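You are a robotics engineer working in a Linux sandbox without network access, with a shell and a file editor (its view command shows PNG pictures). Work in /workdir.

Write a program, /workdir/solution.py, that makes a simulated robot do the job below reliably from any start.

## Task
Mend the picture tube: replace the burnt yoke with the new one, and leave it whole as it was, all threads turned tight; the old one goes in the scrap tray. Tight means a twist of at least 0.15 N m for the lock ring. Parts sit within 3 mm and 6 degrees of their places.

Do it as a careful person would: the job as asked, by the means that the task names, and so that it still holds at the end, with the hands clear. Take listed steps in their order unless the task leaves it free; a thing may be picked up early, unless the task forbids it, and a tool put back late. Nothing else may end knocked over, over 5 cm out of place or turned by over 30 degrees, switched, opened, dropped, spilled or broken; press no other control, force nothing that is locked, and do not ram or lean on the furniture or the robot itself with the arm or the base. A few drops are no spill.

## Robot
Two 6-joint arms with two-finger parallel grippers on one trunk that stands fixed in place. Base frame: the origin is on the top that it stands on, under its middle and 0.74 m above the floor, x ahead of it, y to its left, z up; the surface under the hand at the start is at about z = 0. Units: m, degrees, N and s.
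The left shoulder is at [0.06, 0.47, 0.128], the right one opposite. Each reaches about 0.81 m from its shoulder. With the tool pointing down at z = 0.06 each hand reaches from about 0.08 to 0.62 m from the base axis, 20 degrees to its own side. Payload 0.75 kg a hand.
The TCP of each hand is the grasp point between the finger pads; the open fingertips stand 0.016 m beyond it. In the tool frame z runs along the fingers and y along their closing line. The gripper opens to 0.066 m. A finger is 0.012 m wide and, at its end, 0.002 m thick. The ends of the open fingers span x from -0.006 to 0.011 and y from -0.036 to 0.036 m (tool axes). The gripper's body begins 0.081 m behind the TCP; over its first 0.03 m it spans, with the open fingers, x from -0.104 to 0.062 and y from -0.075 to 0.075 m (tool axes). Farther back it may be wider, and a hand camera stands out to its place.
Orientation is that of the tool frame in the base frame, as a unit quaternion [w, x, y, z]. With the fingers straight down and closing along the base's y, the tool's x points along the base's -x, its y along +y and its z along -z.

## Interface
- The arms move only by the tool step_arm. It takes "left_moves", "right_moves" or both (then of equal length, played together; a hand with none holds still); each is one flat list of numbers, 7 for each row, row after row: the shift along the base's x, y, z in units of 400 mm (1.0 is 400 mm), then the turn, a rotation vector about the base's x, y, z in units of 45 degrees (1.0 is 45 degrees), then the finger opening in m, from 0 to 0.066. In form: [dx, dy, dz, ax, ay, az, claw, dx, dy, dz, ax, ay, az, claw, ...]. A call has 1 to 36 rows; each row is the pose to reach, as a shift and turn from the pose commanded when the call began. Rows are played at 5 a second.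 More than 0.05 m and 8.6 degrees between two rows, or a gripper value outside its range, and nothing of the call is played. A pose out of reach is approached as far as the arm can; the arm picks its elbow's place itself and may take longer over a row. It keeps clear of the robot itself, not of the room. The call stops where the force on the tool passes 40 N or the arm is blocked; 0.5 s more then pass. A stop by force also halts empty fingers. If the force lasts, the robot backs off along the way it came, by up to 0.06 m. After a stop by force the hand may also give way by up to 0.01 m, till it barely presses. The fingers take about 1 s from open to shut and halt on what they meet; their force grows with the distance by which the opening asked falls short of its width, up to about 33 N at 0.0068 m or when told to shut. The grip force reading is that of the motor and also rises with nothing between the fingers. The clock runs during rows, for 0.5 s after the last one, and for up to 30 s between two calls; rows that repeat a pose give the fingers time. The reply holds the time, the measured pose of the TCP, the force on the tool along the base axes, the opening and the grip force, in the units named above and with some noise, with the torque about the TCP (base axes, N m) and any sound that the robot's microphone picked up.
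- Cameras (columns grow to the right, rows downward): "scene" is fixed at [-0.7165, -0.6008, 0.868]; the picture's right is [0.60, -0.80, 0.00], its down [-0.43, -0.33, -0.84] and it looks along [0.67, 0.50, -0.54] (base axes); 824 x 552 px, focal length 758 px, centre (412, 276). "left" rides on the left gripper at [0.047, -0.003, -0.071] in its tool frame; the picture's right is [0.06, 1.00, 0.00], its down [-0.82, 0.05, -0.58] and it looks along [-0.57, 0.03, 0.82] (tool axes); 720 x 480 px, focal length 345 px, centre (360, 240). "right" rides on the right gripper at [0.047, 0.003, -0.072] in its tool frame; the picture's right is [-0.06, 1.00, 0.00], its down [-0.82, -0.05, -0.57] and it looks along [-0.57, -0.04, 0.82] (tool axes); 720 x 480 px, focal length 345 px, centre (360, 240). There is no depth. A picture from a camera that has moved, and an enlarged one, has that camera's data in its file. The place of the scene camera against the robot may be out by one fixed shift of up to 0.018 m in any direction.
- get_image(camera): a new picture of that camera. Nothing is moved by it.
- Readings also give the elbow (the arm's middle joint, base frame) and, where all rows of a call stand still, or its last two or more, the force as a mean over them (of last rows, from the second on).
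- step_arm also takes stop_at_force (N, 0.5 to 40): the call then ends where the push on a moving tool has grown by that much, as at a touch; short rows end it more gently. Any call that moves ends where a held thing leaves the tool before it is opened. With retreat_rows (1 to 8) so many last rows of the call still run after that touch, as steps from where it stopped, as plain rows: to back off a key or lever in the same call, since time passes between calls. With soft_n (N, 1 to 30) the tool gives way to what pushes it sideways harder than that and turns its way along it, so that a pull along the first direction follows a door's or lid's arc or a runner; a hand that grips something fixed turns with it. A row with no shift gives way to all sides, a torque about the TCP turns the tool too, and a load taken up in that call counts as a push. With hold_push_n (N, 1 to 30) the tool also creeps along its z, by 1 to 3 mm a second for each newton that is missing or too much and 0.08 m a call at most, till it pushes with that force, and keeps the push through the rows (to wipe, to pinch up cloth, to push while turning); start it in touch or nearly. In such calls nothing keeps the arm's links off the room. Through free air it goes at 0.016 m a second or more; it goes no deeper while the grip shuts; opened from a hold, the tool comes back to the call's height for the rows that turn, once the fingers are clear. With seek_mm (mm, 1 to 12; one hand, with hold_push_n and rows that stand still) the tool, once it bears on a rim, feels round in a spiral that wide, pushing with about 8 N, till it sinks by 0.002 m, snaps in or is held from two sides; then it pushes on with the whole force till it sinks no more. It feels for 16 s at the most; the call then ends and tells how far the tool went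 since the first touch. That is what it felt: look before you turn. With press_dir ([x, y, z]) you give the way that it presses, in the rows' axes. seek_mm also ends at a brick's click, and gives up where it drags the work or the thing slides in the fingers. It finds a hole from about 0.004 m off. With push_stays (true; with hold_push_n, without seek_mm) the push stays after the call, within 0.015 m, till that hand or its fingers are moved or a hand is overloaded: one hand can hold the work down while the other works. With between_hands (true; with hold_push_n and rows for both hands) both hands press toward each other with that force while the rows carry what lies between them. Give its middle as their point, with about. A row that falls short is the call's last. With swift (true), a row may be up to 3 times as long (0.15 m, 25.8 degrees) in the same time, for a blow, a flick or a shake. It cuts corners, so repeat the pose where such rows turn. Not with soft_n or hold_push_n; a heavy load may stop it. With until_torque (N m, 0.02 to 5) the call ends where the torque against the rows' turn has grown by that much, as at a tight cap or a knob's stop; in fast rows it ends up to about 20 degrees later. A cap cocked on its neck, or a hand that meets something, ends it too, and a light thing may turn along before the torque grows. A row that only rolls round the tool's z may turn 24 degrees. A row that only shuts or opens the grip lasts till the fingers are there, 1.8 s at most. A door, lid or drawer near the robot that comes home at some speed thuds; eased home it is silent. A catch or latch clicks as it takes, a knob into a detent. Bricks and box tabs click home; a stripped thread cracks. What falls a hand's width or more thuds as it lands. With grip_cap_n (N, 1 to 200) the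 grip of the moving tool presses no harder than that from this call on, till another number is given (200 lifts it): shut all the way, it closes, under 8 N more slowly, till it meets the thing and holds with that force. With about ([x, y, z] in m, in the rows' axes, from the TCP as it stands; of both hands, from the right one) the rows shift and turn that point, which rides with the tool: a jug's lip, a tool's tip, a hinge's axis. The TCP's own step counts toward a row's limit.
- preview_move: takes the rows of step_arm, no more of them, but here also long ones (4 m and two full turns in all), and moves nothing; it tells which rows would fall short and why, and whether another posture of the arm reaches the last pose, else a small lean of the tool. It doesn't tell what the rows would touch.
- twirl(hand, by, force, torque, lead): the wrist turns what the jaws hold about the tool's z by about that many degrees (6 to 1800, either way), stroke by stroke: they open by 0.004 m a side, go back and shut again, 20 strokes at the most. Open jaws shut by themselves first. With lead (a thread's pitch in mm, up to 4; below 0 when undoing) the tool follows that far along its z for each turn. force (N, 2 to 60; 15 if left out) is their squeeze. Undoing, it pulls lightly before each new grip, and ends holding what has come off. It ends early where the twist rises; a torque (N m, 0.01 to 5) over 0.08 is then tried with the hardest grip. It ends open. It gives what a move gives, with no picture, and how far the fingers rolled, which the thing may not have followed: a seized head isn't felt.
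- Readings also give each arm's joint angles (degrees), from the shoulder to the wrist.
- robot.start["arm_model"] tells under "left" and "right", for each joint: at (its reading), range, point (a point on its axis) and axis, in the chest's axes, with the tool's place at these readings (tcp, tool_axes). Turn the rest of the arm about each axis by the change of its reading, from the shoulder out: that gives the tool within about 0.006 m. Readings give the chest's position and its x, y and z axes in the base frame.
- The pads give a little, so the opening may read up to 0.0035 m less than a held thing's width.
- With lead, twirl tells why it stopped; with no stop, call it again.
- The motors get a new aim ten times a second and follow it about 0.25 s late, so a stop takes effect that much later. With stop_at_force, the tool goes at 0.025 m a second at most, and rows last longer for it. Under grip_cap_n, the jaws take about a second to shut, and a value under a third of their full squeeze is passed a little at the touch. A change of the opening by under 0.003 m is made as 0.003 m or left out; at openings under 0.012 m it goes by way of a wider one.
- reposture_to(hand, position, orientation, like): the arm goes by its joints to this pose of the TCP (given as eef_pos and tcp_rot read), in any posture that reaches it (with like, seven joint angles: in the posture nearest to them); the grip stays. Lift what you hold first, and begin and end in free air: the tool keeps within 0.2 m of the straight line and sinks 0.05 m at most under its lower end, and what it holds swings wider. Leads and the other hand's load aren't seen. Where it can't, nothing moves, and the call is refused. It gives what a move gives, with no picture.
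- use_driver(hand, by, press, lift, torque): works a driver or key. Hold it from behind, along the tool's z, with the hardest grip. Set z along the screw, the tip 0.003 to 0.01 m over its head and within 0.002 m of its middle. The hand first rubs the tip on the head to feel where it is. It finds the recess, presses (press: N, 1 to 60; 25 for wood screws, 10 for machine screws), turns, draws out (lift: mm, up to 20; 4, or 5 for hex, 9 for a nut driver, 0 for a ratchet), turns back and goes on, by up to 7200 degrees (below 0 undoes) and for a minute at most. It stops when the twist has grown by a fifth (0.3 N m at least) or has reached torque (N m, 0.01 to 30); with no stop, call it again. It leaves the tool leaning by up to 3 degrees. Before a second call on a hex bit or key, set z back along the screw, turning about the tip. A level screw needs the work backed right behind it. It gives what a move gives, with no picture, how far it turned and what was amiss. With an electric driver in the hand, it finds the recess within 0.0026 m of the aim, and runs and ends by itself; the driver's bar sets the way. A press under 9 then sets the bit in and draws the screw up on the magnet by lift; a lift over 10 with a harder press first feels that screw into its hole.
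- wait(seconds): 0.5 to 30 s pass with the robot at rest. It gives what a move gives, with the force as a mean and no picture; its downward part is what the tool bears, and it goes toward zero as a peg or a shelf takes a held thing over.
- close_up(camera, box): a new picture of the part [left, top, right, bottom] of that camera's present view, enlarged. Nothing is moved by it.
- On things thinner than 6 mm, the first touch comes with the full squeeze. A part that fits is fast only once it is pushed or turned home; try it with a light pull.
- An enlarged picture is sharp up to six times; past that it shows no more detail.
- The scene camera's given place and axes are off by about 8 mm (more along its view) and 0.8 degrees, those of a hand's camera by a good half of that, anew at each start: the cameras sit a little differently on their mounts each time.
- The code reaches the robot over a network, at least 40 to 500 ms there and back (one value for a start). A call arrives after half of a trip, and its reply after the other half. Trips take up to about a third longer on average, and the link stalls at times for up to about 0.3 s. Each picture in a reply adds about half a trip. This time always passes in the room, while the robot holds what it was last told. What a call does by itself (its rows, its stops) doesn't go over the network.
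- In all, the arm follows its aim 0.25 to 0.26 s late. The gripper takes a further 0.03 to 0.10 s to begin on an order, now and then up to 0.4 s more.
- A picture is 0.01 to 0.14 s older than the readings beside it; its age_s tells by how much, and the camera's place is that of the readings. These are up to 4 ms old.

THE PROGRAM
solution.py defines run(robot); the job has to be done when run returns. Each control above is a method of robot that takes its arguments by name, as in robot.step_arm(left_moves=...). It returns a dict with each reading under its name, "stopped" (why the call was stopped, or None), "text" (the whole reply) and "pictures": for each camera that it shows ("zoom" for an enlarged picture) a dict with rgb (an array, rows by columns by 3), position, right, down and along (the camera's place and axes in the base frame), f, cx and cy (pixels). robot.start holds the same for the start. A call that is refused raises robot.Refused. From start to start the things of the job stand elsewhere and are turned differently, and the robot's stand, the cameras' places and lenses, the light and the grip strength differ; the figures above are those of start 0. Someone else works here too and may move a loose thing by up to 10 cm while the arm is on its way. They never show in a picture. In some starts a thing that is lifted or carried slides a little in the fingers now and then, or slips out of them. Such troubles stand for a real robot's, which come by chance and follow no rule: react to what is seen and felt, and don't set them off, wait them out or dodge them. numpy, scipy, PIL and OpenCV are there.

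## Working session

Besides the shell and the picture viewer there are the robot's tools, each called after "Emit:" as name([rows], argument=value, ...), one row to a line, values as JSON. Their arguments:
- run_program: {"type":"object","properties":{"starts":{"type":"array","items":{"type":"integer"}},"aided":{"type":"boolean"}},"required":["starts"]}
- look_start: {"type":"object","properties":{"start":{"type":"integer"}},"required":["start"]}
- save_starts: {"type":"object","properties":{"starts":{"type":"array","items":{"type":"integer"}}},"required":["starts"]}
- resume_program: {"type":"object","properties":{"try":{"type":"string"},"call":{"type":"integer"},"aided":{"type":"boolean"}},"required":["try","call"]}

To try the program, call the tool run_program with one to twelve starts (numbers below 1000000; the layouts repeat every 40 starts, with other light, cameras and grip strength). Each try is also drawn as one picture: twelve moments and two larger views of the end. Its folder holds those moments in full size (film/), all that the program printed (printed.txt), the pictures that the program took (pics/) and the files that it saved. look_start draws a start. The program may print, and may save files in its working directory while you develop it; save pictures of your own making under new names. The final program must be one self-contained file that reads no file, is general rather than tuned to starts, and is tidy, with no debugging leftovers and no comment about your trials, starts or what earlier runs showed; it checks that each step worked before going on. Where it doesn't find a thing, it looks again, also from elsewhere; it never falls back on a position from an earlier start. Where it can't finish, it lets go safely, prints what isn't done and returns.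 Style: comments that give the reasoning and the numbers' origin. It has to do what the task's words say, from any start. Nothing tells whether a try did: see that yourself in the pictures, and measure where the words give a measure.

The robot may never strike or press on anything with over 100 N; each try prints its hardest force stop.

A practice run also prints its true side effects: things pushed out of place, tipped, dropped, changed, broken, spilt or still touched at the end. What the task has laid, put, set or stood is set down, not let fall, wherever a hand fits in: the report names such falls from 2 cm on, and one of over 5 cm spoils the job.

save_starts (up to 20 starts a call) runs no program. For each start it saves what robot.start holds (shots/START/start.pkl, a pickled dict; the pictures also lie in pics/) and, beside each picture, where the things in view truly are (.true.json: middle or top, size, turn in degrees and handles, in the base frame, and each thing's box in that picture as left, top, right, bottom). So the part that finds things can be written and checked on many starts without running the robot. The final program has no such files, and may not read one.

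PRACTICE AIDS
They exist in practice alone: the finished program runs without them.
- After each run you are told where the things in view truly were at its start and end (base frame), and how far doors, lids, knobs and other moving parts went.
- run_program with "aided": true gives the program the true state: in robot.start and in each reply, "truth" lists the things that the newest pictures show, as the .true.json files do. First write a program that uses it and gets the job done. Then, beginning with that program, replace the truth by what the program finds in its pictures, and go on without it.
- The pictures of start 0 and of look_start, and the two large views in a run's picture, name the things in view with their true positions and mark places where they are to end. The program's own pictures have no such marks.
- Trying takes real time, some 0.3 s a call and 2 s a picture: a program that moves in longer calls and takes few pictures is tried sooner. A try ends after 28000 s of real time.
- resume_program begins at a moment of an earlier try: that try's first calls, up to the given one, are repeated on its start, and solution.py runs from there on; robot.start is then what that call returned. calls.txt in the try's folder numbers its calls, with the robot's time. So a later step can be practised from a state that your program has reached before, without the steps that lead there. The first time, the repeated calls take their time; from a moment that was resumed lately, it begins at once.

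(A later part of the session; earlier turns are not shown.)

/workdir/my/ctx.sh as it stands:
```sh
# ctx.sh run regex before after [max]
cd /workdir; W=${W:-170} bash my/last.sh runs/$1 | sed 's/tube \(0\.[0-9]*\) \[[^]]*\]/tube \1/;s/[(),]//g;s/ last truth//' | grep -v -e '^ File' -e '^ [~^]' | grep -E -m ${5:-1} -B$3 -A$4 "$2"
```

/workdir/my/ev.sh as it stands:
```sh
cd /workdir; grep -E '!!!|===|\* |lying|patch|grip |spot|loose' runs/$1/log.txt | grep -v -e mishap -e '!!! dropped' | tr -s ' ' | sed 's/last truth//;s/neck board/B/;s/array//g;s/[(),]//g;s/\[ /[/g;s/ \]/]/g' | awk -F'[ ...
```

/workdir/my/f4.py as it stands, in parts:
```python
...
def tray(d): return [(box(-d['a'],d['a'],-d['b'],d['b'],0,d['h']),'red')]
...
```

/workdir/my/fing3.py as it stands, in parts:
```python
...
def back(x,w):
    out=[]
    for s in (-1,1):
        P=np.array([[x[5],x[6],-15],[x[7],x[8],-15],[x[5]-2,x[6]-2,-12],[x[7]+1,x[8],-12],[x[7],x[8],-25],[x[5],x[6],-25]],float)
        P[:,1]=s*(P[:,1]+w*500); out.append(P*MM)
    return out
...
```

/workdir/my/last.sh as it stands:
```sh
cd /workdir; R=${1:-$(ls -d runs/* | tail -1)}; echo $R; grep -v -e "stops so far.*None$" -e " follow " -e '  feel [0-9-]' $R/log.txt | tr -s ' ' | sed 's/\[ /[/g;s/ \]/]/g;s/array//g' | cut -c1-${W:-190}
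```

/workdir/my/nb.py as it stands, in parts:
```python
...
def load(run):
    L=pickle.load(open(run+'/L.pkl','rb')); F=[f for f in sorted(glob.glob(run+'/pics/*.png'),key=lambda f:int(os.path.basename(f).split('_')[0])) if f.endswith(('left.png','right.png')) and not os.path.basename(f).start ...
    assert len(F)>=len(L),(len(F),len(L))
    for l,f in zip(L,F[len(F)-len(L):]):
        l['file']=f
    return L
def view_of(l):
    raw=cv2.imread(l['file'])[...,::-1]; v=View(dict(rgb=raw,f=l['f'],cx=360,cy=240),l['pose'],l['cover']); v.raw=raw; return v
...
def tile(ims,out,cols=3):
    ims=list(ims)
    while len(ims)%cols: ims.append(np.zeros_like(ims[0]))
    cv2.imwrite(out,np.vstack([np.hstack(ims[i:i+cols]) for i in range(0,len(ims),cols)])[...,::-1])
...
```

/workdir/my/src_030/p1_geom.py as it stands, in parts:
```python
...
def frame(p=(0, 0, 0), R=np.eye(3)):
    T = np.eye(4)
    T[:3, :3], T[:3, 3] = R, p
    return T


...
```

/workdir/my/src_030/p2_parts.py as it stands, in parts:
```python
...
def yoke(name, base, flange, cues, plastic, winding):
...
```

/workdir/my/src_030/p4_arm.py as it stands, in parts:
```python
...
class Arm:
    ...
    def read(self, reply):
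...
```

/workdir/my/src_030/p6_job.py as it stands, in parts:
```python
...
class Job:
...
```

```bash
cd /workdir; bash my/ctx.sh 030_start68 'did not get' 8 14; echo; bash my/ev.sh 030_start63 295 360; echo; bash my/ev.sh 030_start79 280 340; echo; for s in 59 60 61 63 65 68 70 73 74 76 77 79; do echo "$s: $(grep -c SLID runs/030_start$s/log.txt) slid; $(grep -E '>>' runs/030_start$s/log.txt | grep -v -e 'torque grew' -e 'heard: pop' -e 'heard: snap' -e 'heard: click' | cut -c1-110 | head -4)"; done
```

```text
[284] feel ends -0.4 [-1. -0.1 -0.1 -0.1 0.2] F [-0.4 1.7 1.6]
[287] feel ends 8.3 [0.8 -0.3 -0.1 0.1 -0.1] F [-0.2 2.1 10.6]
[291] loose burnt yoke '0.90' [36 0 33 62 48 60] [0.3 -0.9 -0.  -0.6 -0.6 -0.6]
[291] * set down burnt yoke [191.6 63.4 0.3] -0.5 w 66.0 |
[291] === on new yoke right
[291] grip new yoke cost 1.55 w 38 heading -2
[295] loose new yoke '1.00' [35 0 28 60 60 60] [0.8 -0.4 0.1 -0.1 -0.3 -0.4]
[296] settle 1 [0.4 0.2 0.7 -0.6 0. -0.4]
[297] !!! the right arm did not get through
[297] * mishap new yoke None None w 66.0 |
[303] === track new yoke
[311] lying new yoke 0.75 1.00 [5 36 3 17 22] [0 36 0 26 0] tilt 1 [52. -308. 21.]
[311] * tracked new yoke [52.2 -307.9 -1.2] 57.8 w 66.0 |
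[311] === on new yoke right
[311] grip new yoke cost 1.68 w 37 heading 88 LEAN -12 tilt 0
[315] loose new yoke '1.00' [19 0 34 60 60 60] [-0.1 0.4 0.8 0.1 -0.  -0.5]
[315] settle 0 [-0.9 -0.8 -4.1 0. 0.1 -0.5]
[317] loose new yoke '0.80' [23 0 36 39 63 60] [0.2 -0.5 0.6 0.1 -0.1 -0.1]
[317] settle 0 [-0. -0.8 -0. -0.1 -0.1 -0.1]
[319] * gripped new yoke [52.3 -308. 0.2] 57.2 w 46.9 |
[320] spot ['300 -216 c0.28' '432 -516 c0.01']
[324] load new yoke 0.18 [3 0 4 12 17 11] [26 0 26 78 65 60] [-1.5 0.2 -1.1 0.1 -0.1 -0.] 
[328] feel ends -0.1 [0.5 0.2 0. 0.2 -0.3] F [0.8 -0.3 1.8]

[295] loose new yoke '0.98' [31 0 31 60 59 60] [2.  0.7 0.2 0.  0.1 1.9]
[297] loose new yoke '0.81' [36 0 34 29 60 60] [0.7 -0.5 0.2 -0.1 0.1 -0.2]
[304] * gripped new yoke [149.6 -326.3 0.3] 93.4 w 41.2 | 
[308] !!! the new yoke slipped out of the fingers
[314] === track new yoke
[326] lying new yoke 0.40 0.12 [0 19 0 11 0] [4 3 0 5 0] tilt 15 [126. -105. 188.]
[347] patch 0.98 0.98 [190. -311. 4.]
[354] lying new yoke 0.85 0.78 [20 9 36 23 29] [16 18 9 35 24] tilt 99 [186. -306. 29.]
[354] * tracked new yoke [207.4 -307.9 32.7] -94.0 T99 w 66.0 | 
[354] === on new yoke right
[354] grip new yoke cost 1.95 w 37 heading -6 LEAN 45 tilt 99
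[357] lying new yoke 0.64 [8 37 0 4 0] [-7.1 -1.4 -0.9 -0.1 0.8 0.]
[359] lying new yoke 0.62 [0 32 0 21 0] [4.2 -0.6 -1.7 0.4 1.7 -1.1]
[360] grip new yoke cost 2.04 w 37 heading -7 LEAN 35 tilt 97

[282] loose new yoke '0.99' [33 0 27 60 60 60] [0.4 -0.5 0.3 0.2 0.3 -179.8]
[282] grip new yoke cost 0.05 w 38 heading 0
[285] loose new yoke '1.00' [36 0 29 60 60 60] [0.2 0.1 0.1 0.2 -0.2 0.]
[288] loose new yoke '0.88' [43 0 28 54 57 60] [-0.2 0.2 0.2 0.4 -0.1 -0.1]
[289] * gripped new yoke [33.9 -217.9 0.6] 120.1 w 41.0 | 
[293] !!! the new yoke slipped out of the fingers
[299] === track new yoke
[302] * tracked new yoke None None w 66.1 | 
[302] === off new yoke right
[302] grip new yoke cost 0.02 w 38 heading 30
[305] grip new yoke cost 0.02 w 38 heading 41
[309] * gripped new yoke [168.8 -99.1 85.4] -79.1 w 41.0 | 
[319] spot ['292 -432 c0.00']
[334] loose new yoke '0.96' [34 0 33 61 60 60] [0.1 -0.2 0.3 -0.2 0.  -0.4]
[334] * set down new yoke [292.7 -432. -0.3] -150.4 w 66.1 | 
[334] === on new yoke right
[334] grip new yoke cost 0.02 w 38 heading -30
[337] loose new yoke '0.98' [32 0 32 59 60 60] [0.1 -0.  -0.  -0.2 -0.1 -0.1]
[340] loose new yoke '0.87' [38 0 35 49 59 60] [-0.3 0.1 0.1 -0.3 0.1 0.5]

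59: 0 slid; 
60: 0 slid; 
61: 0 slid; 
63: 1 slid; [308]    >> step_arm heard: thud, thud | stopped in row 36 (right hand): the held thing left the tool; the com
65: 0 slid; 
68: 1 slid; 
70: 0 slid; 
73: 0 slid; 
74: 0 slid; 
76: 0 slid; 
77: 0 slid; 
79: 0 slid; [293]    >> step_arm stopped in row 35 (right hand): the held thing left the tool; the commanded pose is now t
```

```bash
cd /workdir; sed -n '/^\[291\] === on/,/^\[303\]/p' runs/030_start68/log.txt | tr -s ' ' | cut -c1-200; W=170 bash my/ev.sh 030_start68 319 400; grep -E 'load' runs/030_start68/log.txt | tr -s ' ' | cut -c1-150 | sed -n '6,12p'; echo; W=170 bash my/ev.sh 030_start63 357 450
```

```text
[291] === on new yoke right
[291] grip new yoke cost 1.55 w 38 heading -2
[294] follow 41 [ 1 1 1 1 -1 1] miss [-0.58 0.81 0.29 -0.06 -0.68 -0.63] lag [ 0.13 -0.4 0.2 0.15 -0.18 0.15] F [ 0.4 -1. 3.8]
[295] loose new yoke ('1.00', array([35, 0, 28, 60, 60, 60]), array([ 0.8, -0.4, 0.1, -0.1, -0.3, -0.4]))
[296] follow 3 [-1 1 1 0 -1 -1] miss [-0.19 0.5 -0.44 0.05 0.55 0.21] lag [-0.13 0.04 0.36 0.09 -0.56 -0.26] F [-0.7 -1.1 3.3]
[296] settle 1 [ 0.4 0.2 0.7 -0.6 0. -0.4]
[297] follow 5 [-1 1 1 0 -1 1] miss [ 0.77 4.41 2.99 -0.33 -7.14 0.96] lag [-0.23 0.32 0.12 0.14 -0.26 -0.19] F [-0.7 -0.6 4.2]
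[297] !!! the right arm did not get through
[297] * mishap new yoke None None w 66.0 | last truth
[302] follow 3 [ 0 -1 -1 0 1 0] miss [ 0.26 1.82 -0.49 -0.21 0.28 0.26] lag [-0.03 -2.71 -0.47 0.08 -0.02 -0.01] F [ 0.2 1.6 -4.4]
[303] follow 25 [ 1 1 -1 -1 1 1] miss [ 0.75 0.01 0.07 -0.03 0.04 0.48] lag [-0.18 0.32 -0.74 -0.02 0.14 -0.19] F [ 0.5 -3.1 -6.4]
[319] * gripped new yoke [52.3 -308. 0.2] 57.2 w 46.9 | 
[320] spot ['300 -216 c0.28' '432 -516 c0.01']
[336] loose new yoke '0.85' [19 0 35 40 57 60] [-2.8 0.4 -1.9 0.2 0.  -1.5]
[336] * set down new yoke [430.5 -517.4 -1.2] 43.7 w 66.0 | 
[336] === on new yoke right
[336] grip new yoke cost 0.04 w 38 heading -76
[340] loose new yoke '1.00' [35 0 30 60 60 60] [-0.1 -1.  -0.1 -0.1 0.  0.4]
[342] loose new yoke '0.93' [41 0 30 74 59 60] [0.3 0.4 0.2 -0.2 -0.2 -0.3]
[343] * gripped new yoke [430.7 -518. -1.2] 43.9 w 41.2 | 
[351] * over neck new yoke [176.1 -102.6 188.5] -90.7 T0 w 41.2 | 
[371] * fitted new yoke [175.8 -102.5 85.1] -90.6 w 66.0 | 
[374] === on red ring right
[374] grip red ring cost 0.02 w 32 heading -60
[378] loose red ring '1.00' [23 15 53] [-0.1 -0.3 0.3 0.  0.  -0.1]
[381] loose red ring '0.98' [33 21 62] [0.1 0.1 0.3 0.1 0.  -0.3]
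[383] * gripped red ring [308.3 -541.6 -1.1] 119.8 w 35.9 | 
[393] * over neck red ring [175.9 -103.1 187.7] -90.7 T0 w 35.9 | 
[281] load burnt yoke 0.80 [42 0 36 60 36 40] [44 0 38 64 60 60] [ 0.6 -0.6 0.8 -0.9 -0.6 0.1] 
[324] load new yoke 0.18 [ 3 0 4 12 17 11] [26 0 26 78 65 60] [-1.5 0.2 -1.1 0.1 -0.1 -0. ] 
[345] load new yoke 0.87 [42 0 30 45 53 60] [48 0 30 63 62 60] [ 0.3 -0.1 -0.1 -0.2 -0.4 0.1] 
[349] load new yoke 0.84 [41 0 27 55 43 53] [47 0 30 64 60 60] [ 0.3 -0. -4.1 -0.1 -0.5 1.1] SLID
[385] load red ring 0.97 [29 20 47] [32 20 47] [-0.1 0.1 -0.6 0.2 0.1 -0.2] 
[389] load red ring 0.93 [29 17 46] [32 20 47] [ 0. -0. 0.2 -0.1 -0. -0.1] 
[423] load green ring 0.94 [26 19 46] [32 19 46] [-0.2 0. -0.1 0.1 0.2 -0.1] 

[357] lying new yoke 0.64 [8 37 0 4 0] [-7.1 -1.4 -0.9 -0.1 0.8 0.]
[359] lying new yoke 0.62 [0 32 0 21 0] [4.2 -0.6 -1.7 0.4 1.7 -1.1]
[360] grip new yoke cost 2.04 w 37 heading -7 LEAN 35 tilt 97
[363] lying new yoke 0.74 [16 32 0 9 14] [0.4 -0.5 1.3 -0.1 -1. -0.9]
[366] lying new yoke 0.59 [6 40 0 12 0] [1.4 0.5 -1. -0.1 0.2 0.1]
[370] * gripped new yoke [206.4 -310. 30.3] -95.9 T98 w 41.2 | 
[371] spot ['427 -581 c1.37' '408 -523 c0.54' '155 -248 c0.55' '422 -555 c1.04' '130 -276 c0.73' '421 -611 c1.47' '16 -84 c9.90' '397 -490 c0.10']
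[385] * set down new yoke [397. -490.3 4.] -163.5 T6 w 66.0 | 
[385] === track new yoke
[393] lying new yoke 0.77 0.97 [3 33 0 22 16] [0 33 0 26 0] tilt 1 [394. -485. 25.]
[393] * tracked new yoke [393.5 -485.1 2.8] -166.4 w 66.0 | 
[393] === on new yoke right
[393] grip new yoke cost 0.19 w 38 heading -46
[396] loose new yoke '0.98' [31 0 32 59 60 60] [1.3 -0.9 0.2 -0.1 -0.3 -0.6]
[398] loose new yoke '0.95' [37 0 37 70 60 60] [-0.  -0.5 -0.5 -0.2 -0.3 -0.2]
[402] * gripped new yoke [394.8 -486.5 2.5] -167.2 w 41.2 | 
[412] * over neck new yoke [164.4 -95.4 188.9] -89.4 T0 w 41.2 | 
[431] * fitted new yoke [164.3 -95.5 84.9] -89.6 w 66.0 | 
[434] === on red ring right
[434] grip red ring cost 0.03 w 32 heading -61
[438] loose red ring '0.94' [18 14 53] [-0.  0.5 0.3 0.  -0.  1.]
[441] loose red ring '0.91' [24 16 58] [0.2 -0.5 -0.3 0.2 0.  -0.1]
[442] * gripped red ring [316.3 -531.9 1.6] 120.0 w 36.0 | 
```

```bash
cd /workdir; cat my/nb.py | head -60; ls runs/030_start68/pics | sed -n '1,200p' | tr '\n' ' ' | cut -c1-1500
```

```text
import pickle,glob,os,sys,time
exec(open('/workdir/src/p1_geom.py').read()); exec(open('/workdir/src/p2_parts.py').read()); exec(open('/workdir/src/p3_vis.py').read()); exec(open('/workdir/src/p4_arm.py').read())
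np.set_printoptions(precision=2,suppress=True,linewidth=220)
def load(run):
    L=pickle.load(open(run+'/L.pkl','rb')); F=[f for f in sorted(glob.glob(run+'/pics/*.png'),key=lambda f:int(os.path.basename(f).split('_')[0])) if f.endswith(('left.png','right.png')) and not os.path.basename(f).startswith('000')]
    assert len(F)>=len(L),(len(F),len(L))
    for l,f in zip(L,F[len(F)-len(L):]):
        l['file']=f
    return L
def view_of(l):
    raw=cv2.imread(l['file'])[...,::-1]; v=View(dict(rgb=raw,f=l['f'],cx=360,cy=240),l['pose'],l['cover']); v.raw=raw; return v
def oldview(l):
    v=View(l['pic'],pose_of_camera(l['pic'])@l.get('shift',np.eye(4))); v.raw=l['pic']['rgb']
    if 'T' in l: v.cover=[apply(l['T'],f) for f in both_fingers(FINGER,l['w'])]
    return v
def truth(l,name):
    t=[t for t in l['truth'] or [] if t['name']==name]
    return upright([*t[0]['centre'][:2],t[0]['foot_top_z'][0]],t[0]['yaw']) if t else None
def draw(v,model,T,pad=12,W=600,H=450,focus=None):
    p=v.project(np.vstack([x[0] for x in placed(focus or model,T)])); lo=np.clip(p.min(0)-pad,0,v.size-2).astype(int); hi=np.clip(p.max(0)+pad,lo+2,v.size).astype(int)
    s=min(W/(hi[0]-lo[0]),H/(hi[1]-lo[1]),6)
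    im=cv2.resize(np.ascontiguousarray(v.raw[lo[1]:hi[1],lo[0]:hi[0]]),None,fx=s,fy=s,interpolation=cv2.INTER_CUBIC)
    for k,P,N in outline(v,model,T):
        at=v.project(apply(T,P)); off,c=find_edges(v,at,N,model[k][1],2.5*(v.f/345)**.7)
        for (x,y),g in zip((at-lo+.5)*s-.5,(np.abs(off)<1.5*(v.f/345)**.7)&(c>.3)): cv2.circle(im,(int(x*8),int(y*8)),9,(0,255,255) if g else (255,0,255),-1,cv2.LINE_AA,3)
    c=np.zeros((H,W,3),np.uint8); im=im[:H,:W]; c[:im.shape[0],:im.shape[1]]=im; return c
def tile(ims,out,cols=3):
    ims=list(ims)
    while len(ims)%cols: ims.append(np.zeros_like(ims[0]))
    cv2.imwrite(out,np.vstack([np.hstack(ims[i:i+cols]) for i in range(0,len(ims),cols)])[...,::-1])
def bundle(items,D,free,iters=2,reach=3):
    """items: dict(view,model,T,sd=(mm,deg))"""
    for it in range(iters):
        obs=[]
        for I in items:
            v=I['view']; m=I['model'](D); O=[]; T=I['T']
            for k,(pts,tone) in enumerate(m): pass
            for k,P,N in outline(v,m,T):
                at=v.project(apply(T,P)); off,c=find_edges(v,at,N,m[k][1],reach*(v.f/345)**.7); g=c>.33
                if not g.any(): continue
                # express P as a blend of the two hull points it lies between
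                V=m[k][0]; h=cv2.convexHull(v.project(apply(T,V)).astype(np.float32),returnPoints=False)[:,0]; b=np.roll(h,-1); d=V[b]-V[h]
                t=np.clip(np.einsum('ijk,jk->ij',P[:,None]-V[h],d)/(np.sum(d*d,1)+1e-18),0,1); e=np.argmin(norm(V[h]+t[...,None]*d-P[:,None],axis=2),1)
                O.append((k,h[e][g],b[e][g],t[np.arange(len(e)),e][g],(at+N*off[:,None])[g],N[g]))
            obs.append(O)
        x0=np.array([D[k] for k in free],float); nf=len(free)
        def pose(I,y): T=I['T']; return frame(T[:3,3]+y[:3]*MM,turn(y[3:])@T[:3,:3])
        def res(z):
            d={**D,**dict(zip(free,z))}; R=[]
            for I,O,y in zip(items,obs,z[nf:].reshape(-1,6)):
                m=I['model'](d); T=pose(I,y)
                R+=[np.sum((I['view'].project(apply(T,m[k][0][a]+(m[k][0][b]-m[k][0][a])*t[:,None]))-E)*N,1)/(I['view'].f/345)**.5 for k,a,b,t,E,N in O]
                R.append(mm(gap(T,I.setdefault('T0',I['T'])))/np.r_[np.broadcast_to(I['sd'][0],3),np.broadcast_to(I['sd'][1],3)])
            return np.concatenate(R+[(z[:nf]-x0)/3])
        f=least_squares(res,np.r_[x0,np.zeros(6*len(items))],loss='cauchy',f_scale=0.8,max_nfev=12)
        D={**D,**dict(zip(free,f.x))}; se=np.sqrt(np.diag(inv(f.jac.T@f.jac)))*.5
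        for I,y in zip(items,f.x[nf:].reshape(-1,6)): I['T']=pose(I,y)
    print('med %.2f'%np.median(np.abs(f.fun)),', '.join('%s=%.2f(%.2f)'%(k,D[k],s) for k,s in zip(free,se)))
    return D
def mm(g): return np.r_[g[:3]*1e3,g[3:]]
000_left.json 000_left.png 000_right.json 000_right.png 000_scene.json 000_scene.png 009_right.json 009_right.png 013_right.json 013_right.png 017_right.json 017_right.png 021_right.json 021_right.png 024_right.json 024_right.png 028_right.json 028_right.png 032_right.json 032_right.png 037_right.json 037_right.png 041_right.json 041_right.png 045_right.json 045_right.png 055_left.json 055_left.png 059_left.json 059_left.png 062_left.json 062_left.png 066_left.json 066_left.png 070_left.json 070_left.png 074_left.json 074_left.png 079_left.json 079_left.png 082_left.json 082_left.png 086_left.json 086_left.png 089_left.json 089_left.png 099_right.json 099_right.png 112_right.json 112_right.png 125_right.json 125_right.png 129_right.json 129_right.png 182_right.json 182_right.png 195_right.json 195_right.png 200_right.json 200_right.png 214_right.json 214_right.png 227_right.json 227_right.png 231_right.json 231_right.png 248_right.json 248_right.png 260_right.json 260_right.png 265_right.json 265_right.png 282_right.json 282_right.png 295_right.json 295_right.png 299_right.json 299_right.png 302_right.json 302_right.png 325_right.json 325_right.png 335_right.json 335_right.png 340_right.json 340_right.png 353_right.json 353_right.png 357_right.json 357_right.png 362_right.json 362_right.png 364_right.json 364_right.png 371_right.json 371_right.png 384_right.json 384_right.png 388_right.json 388_right.png 390_right.json 390_right.png 393_right.json 393_right.png 397_right.json
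```

```bash
cd /workdir; for s in 60 65 73 63; do echo == $s; W=150 bash my/ev.sh 030_start$s | awk '/=== on new yoke/{f=1} /=== on red/{f=0} f' | grep -E 'grip|spot|!!!|set down' | head -7; done; python3 - <<'E'
exec(open('/workdir/my/nb.py').read())
L=load('/workdir/runs/030_start68'); ims=[]
for l in L:
    if l['call'] in (315,317,324,336): ims.append(cv2.resize(view_of(l).raw,(600,400)))
tile(ims,'/workdir/my/a.png',2)
E
```

```text
== 60
[291] grip new yoke cost 1.77 w 37 heading 75 LEAN -25 tilt 0
[295] grip new yoke cost 1.77 w 37 heading 76 LEAN -25 tilt 0
[302] * gripped new yoke [100.8 -321. -0.2] -44.4 w 41.1 | 
[303] spot ['292 -556 c0.00']
[318] * set down new yoke [292.6 -557.5 -1.] 149.8 T0 w 65.9 | 
[326] grip new yoke cost 0.03 w 38 heading 29
[337] * gripped new yoke [292.1 -556.8 -0.6] 150.0 w 41.0 | 
== 65
[285] grip new yoke cost 1.50 w 37 heading 76 LEAN -12 tilt 0
[289] grip new yoke cost 1.25 w 25 heading -11
[296] * gripped new yoke [97.3 -308.9 0.6] -161.3 w 28.5 | 
== 73
[280] grip new yoke cost 1.77 w 37 heading 75 LEAN -25 tilt 0
[284] grip new yoke cost 1.77 w 37 heading 75 LEAN -25 tilt 0
[291] * gripped new yoke [92.6 -324.6 -0.5] 164.8 w 41.2 | 
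[292] spot ['292 -544 c0.00']
[306] * set down new yoke [291.9 -543.2 1.6] 0.2 T0 w 65.9 | 
[314] grip new yoke cost 0.02 w 38 heading -61
[324] * gripped new yoke [291.7 -543.2 1.4] -0.4 w 41.2 | 
== 63
[291] grip new yoke cost 0.55 w 38 heading 152
[304] * gripped new yoke [149.6 -326.3 0.3] 93.4 w 41.2 | 
[308] !!! the new yoke slipped out of the fingers
[354] grip new yoke cost 1.95 w 37 heading -6 LEAN 45 tilt 99
[360] grip new yoke cost 2.04 w 37 heading -7 LEAN 35 tilt 97
[370] * gripped new yoke [206.4 -310. 30.3] -95.9 T98 w 41.2 | 
[371] spot ['427 -581 c1.37' '408 -523 c0.54' '155 -248 c0.55' '422 -555 c1.04' '130 -276 c0.73' '421 -611 c1.47' '16 -84 c9.90' '397 -490 c0.10']
```

View /workdir/my/a.png

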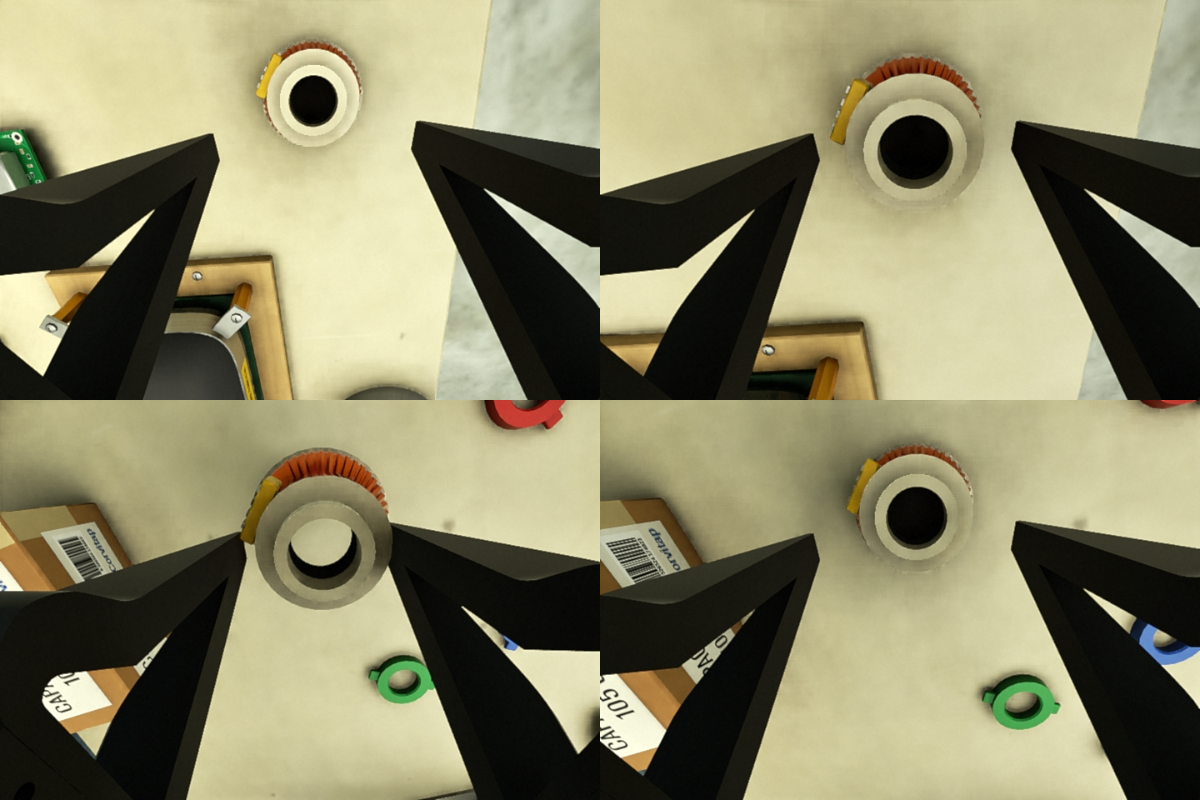

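```bash
cd /workdir; cat > src/p0_head.py <<'E'
"""Mend the picture tube: take the stack off its neck, change the burnt yoke, and put everything back.

From the top down, the neck carries the neck board (a push fit), the lock ring (screwed on), the blue, green
and red magnet rings, and the yoke. The program works in this way:

1. Each arm looks round with its hand camera, finds the tube, and calibrates its joints on it, since the
   readings are some millimetres and degrees out. The same views give a map of the bare table.
2. `Job.step` then does whatever the state of the work asks for next: take the top part off and put it on bare
   table, fit the next part, or bring the burnt yoke to the scrap tray.
3. Each part is found by fitting its outlines to the picture just before it is gripped. Grips are checked by
   the opening, seats by touch and by sight, the lock ring by its twist, and the board by its click.
4. A part that slips or is moved is looked for, stood up again if need be, and the work goes on.

Poses are 4 x 4 matrices in the base frame. Lengths are in m unless they are said to be in mm; angles are in degrees.
"""
E
cat > my/final.py <<'E'
import re,sys
out=[]
for f in 'p0_head p1_geom p2_parts p3_vis p4_arm p5_table p6_job'.split():
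    for l in open(f'/workdir/src/{f}.py'):
        if '#DEV' in l: continue
        out.append(l.replace('#FINAL ',''))
open(sys.argv[1],'w').write(''.join(out))
E
python3 my/final.py my/final_out.py; python3 -m py_compile my/final_out.py; python3 my/names.py my/final_out.py; wc my/final_out.py; awk 'length>120' my/final_out.py | wc -l; awk 'length>130' my/final_out.py | wc -l; which black flake8 pyflakes pycodestyle yapf autopep8; for s in 59 60 61 63 65 68 70 73 74 76 77 79; do grep -E ' loose ' runs/030_start$s/log.txt | tr -s ' ' | sed 's/array//g;s/[(),]//g' | python3 -c "
import sys,re
for l in sys.stdin:
    m=re.findall(r'\[([^\]]*)\]',l)
    if 'None' in l: print($s,l.strip())
    else:
        g=[float(x) for x in m[-1].split()]
        if (g[0]**2+g[1]**2)**.5>7: print($s,l.strip())
"; done
```

```text
unused local straight way
unused local search_lying tilts
unused local travel at
unused local search_table room
unused globals ['run', '_']
unused methods [] unused attrs set()
 1829 12169 93356 my/final_out.py
47
8
59 [505] loose neck board '0.92' [ 0 58 18 53] [ 75.2 -28.9 0.3 -0.2 0.  -3.9]
65 [330] loose red ring '1.00' [25 16 51] [-67.1 -32.4 0.4 0.  0.  0.3]
74 [303] loose new yoke '0.85' [37 0 24 28 42 40] [-59.7 -3.3 -0.3 0.  0.  15. ]
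74 [306] loose new yoke '0.83' [34 0 26 42 47 60] [-35.  -2.5 -0.4 -0.  -0.  0.3]which: no black in (/usr/local/sbin:/usr/local/bin:/usr/sbin:/usr/bin:/sbin:/bin)
which: no flake8 in (/usr/local/sbin:/usr/local/bin:/usr/sbin:/usr/bin:/sbin:/bin)
which: no pyflakes in (/usr/local/sbin:/usr/local/bin:/usr/sbin:/usr/bin:/sbin:/bin)
which: no pycodestyle in (/usr/local/sbin:/usr/local/bin:/usr/sbin:/usr/bin:/sbin:/bin)
which: no yapf in (/usr/local/sbin:/usr/local/bin:/usr/sbin:/usr/bin:/sbin:/bin)
which: no autopep8 in (/usr/local/sbin:/usr/local/bin:/usr/sbin:/usr/bin:/sbin:/bin)
```

```bash
cd /workdir; for f in src/p[0-6]*.py; do awk -v f=$f 'length>120 && !/#DEV/{print f":"FNR": "$0}' $f; done | sed 's#src/##'
```

```text
p1_geom.py:84:     return [frame(A[:3, 3] + share * way[:3], turn(share * way[3:]) @ A[:3, :3]) for share in np.arange(1, steps + 1) / steps]
p2_parts.py:17:         self.waists = waists  # (height, width, headings, mm off centre) for a grip from any side; the last if it is upside down
p2_parts.py:46: BURNT_YOKE = yoke('burnt yoke', (drum(28, 0, 5), 'dark'), ('dark wood', 'light'), [('dark', (17, 38), (42, 10))], 'dark', 'dark')
p2_parts.py:51: PRISM = [(disc(11, 0, 12), 'bright dim'), (drum(17.5, 0, 12, sides=12), 'bright dim grey'), (disc(11, 12, 12), 'bright dim')]
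p2_parts.py:56: BOARD = Part('neck board', [(drum(13, 0, 11), None), PLATE, (box(-5.8, 5.8, -21.9, -16.3, 13, 16.2), 'yellow'), HEAT_SINK_TOP],
p2_parts.py:57:              174, 360, [('green', (20, 13), (37, 13)), ('green', (20, 13), (6, 24))], [(15.5, 27, (90, 270))], marks=(2,),
p2_parts.py:59:              # It has no rest between upside down and tilted by 46 degrees. Held near one edge, it can be tipped that far.
p2_parts.py:104: TUBE = Part('picture tube', tube_model(OLD_STACK), None, 360, [('dark', (45, 55), (135, 0)), ('wood', (84, 10), (135, 0))],
p3_vis.py:200:         turns = [slid(view, part.model, T @ upright(yaw=yaw), mm) for yaw in np.arange(0, part.symmetry, min(15, part.symmetry / 3))]
p3_vis.py:228:     matches = [match_standing(view, part, frame(p)) for score, p in likely_places(view, part.cues, 0.0, around, radius) if score > 0.4]
p3_vis.py:246:     """The pose of a part that lies anyhow near a place. One outline fits several poses; a second view tells them apart."""
p3_vis.py:248:     places = [p for cues in (part.patch, part.cues) for _, p in likely_places(first, cues, place[2], place, 0.04)[:1]] or [place]
p3_vis.py:251:     poses = [upright(p, yaw) @ resting(part, frame(R=turn([tilt, 0, 0]))) for p in places for tilt in tilts for yaw in ANY_HEADING]
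p3_vis.py:270:     match = stand and best_of(Match(view, TUBE.model, stand.pose @ upright(yaw=yaw), 8, 3, narrowing(view, stand.pose, mm))
p4_arm.py:10: BACKMOST = -0.11                            # the hand goes no farther back: that part of the room has not been looked at
p4_arm.py:60:         self.lengths = norm(np.diff([*self.points[[1, 2, 4]], self.tool[:3, 3]], axis=0), axis=1)  # upper arm, forearm, hand
p4_arm.py:234:         """Stop pressing: aim so that each joint is in the middle of its friction. It then stays put when the fingers open."""
p4_arm.py:258:             radii, directions = np.transpose([self.polar(p) for p in np.linspace(self.pose[:3, 3], T[:3, 3], len(shares))])
p4_arm.py:267:         cost = np.clip(needs - limits, 0, 0.1).sum() + np.clip(needs, lowest_z, TRAVEL_Z).mean() + 0.015 * (bend not in (0, 1))
p4_arm.py:395:             return np.concatenate([match.misses(self.tube, self.pose_at(match.view.joints) @ self.wobble @ self.mount) / 2
p5_table.py:52:         return np.clip(np.round((points[..., :2] - self.origin) / CELL).astype(np.int32), 0, np.array(self.votes.shape) - 1)
p5_table.py:84:             roof = np.min(-(self.cells[under > 0] @ faces[:, :3].T + faces[:, 3]) / faces[:, 2], axis=1, initial=points[:, 2].max())
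p5_table.py:111:         """How hemmed in these points are: 0 with room all round, about 1 with 6 mm to spare, over 8 if they would touch."""
p5_table.py:113:         near = sum(weight * inside[mm].any() for mm, weight in ((0, 8), (6, 1), (12, 0.4), (20, 0.1))) + 0.2 * inside[0].sum()
p5_table.py:115:         return near + 3.5 * np.average(self.table.at(self.unknown, points) > 0, weights=1 / (np.abs(points[:, 2]) + 0.02))
p6_job.py:25:     """For a part that has tumbled or lies in a cramped place. The fingers close level, and the hand leans about that line."""
p6_job.py:32:             T = waist @ frame([-np.sign(lean) * aside * MM, 0, 0]) @ leaning(lean) @ frame(np.array([-3, 0, 7 - TIPS]) * MM)  # 7 mm up the pads
p6_job.py:65:         self.attempt, self.failures = None, []  # the tool's pose for taking it or putting it down, and those that went wrong
p6_job.py:83:         """A view without the known things that could be taken for this part. It may lie on the stand's plate or in the tray."""
p6_job.py:184:             match = next((match for view in views for match in self.search_table(view, part) if match.share > 0.75), None)
p6_job.py:189:         self.worker = min(self.arms, key=lambda arm: (not self.reaches_neck(arm), arm.polar(self.poses[NEW_YOKE][:3, 3])[0]))
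p6_job.py:209:         """A thing's pose, if these views show it standing on the table, or else a patch of its colour turns out to be it."""
p6_job.py:220:                 patches += [(score, place) for score, place in likely_places(view, part.patch, 0.004, view.pose[:3, 3], 0.45)
p6_job.py:227:             return score - 0.6 * np.mean((self.table.at(self.table.votes, near) < 0) & (self.table.at(around.known[0], near) == 0))
p6_job.py:231:             if promise((score, place)) > 0.25 and len(studied) < most and all(norm(place - other) > 0.04 for other in studied):
p6_job.py:251:                     options.append((norm(eye - place) + 0.3 * around.hides(eye, place) + self.failures_near(T), heading, T))
p6_job.py:272:             match = Match(view, tube_model(self.stack, unsure), arm.tube, mm, (0.3, 0.3, 1), narrowing(view, raised(arm.tube, 150), mm),
p6_job.py:385:         score = np.minimum(around.room, 0.07 + 0.001 * lean_of(inv(arm.held))) - 0.15 * norm(cells - arm.tube[:3, 3], axis=-1)
p6_job.py:389:         score -= 0.015 * sum(self.table.at(self.table.votes, cells + metres * outward) <= 0 for metres in (0.08, 0.14, 0.2))
p6_job.py:393:             fits &= (radius > 0.19) & (radius < (FARTHEST - 0.005 if len(users) > 1 else 0.45)) & (ahead > -0.08 * radius)
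p6_job.py:491:         """Aim above the held part, higher each time (some 4 N a millimetre), until it comes along or the pull is so hard."""
p6_job.py:505:         """Take the lock ring, which has this pose on the neck, by the flats for which the wrist's roll is nearest to this."""
p6_job.py:606:         return part in self.poses and np.all(np.abs(apply(inv(self.poses[TRAY]) @ self.poses[part], part.middle)) < 0.04)
p6_job.py:638:             if self.height_of_load(arm) > z + 2 and arm.feel(tool(z), step_mm) > 2 and self.height_of_load(arm) > rest + 3:
p6_job.py:680:         pose = self.inspect(arm, LOCK_RING, min(heading, heading + 180, key=lambda h: abs(arm.roll_for(hand(arm.tube[:3, 3], h)))))
p6_job.py:682:         view = arm.look().behind(solids(LOCK_RING.model, raised(arm.tube, LOCK_RING.seat)) + solids(neck_above(165), arm.tube))
p6_job.py:765:                 pose = self.pick_out(arm, part, chain([arm.look()], self.look_round(arm, np.clip(direction, -75, 75))), [])
```

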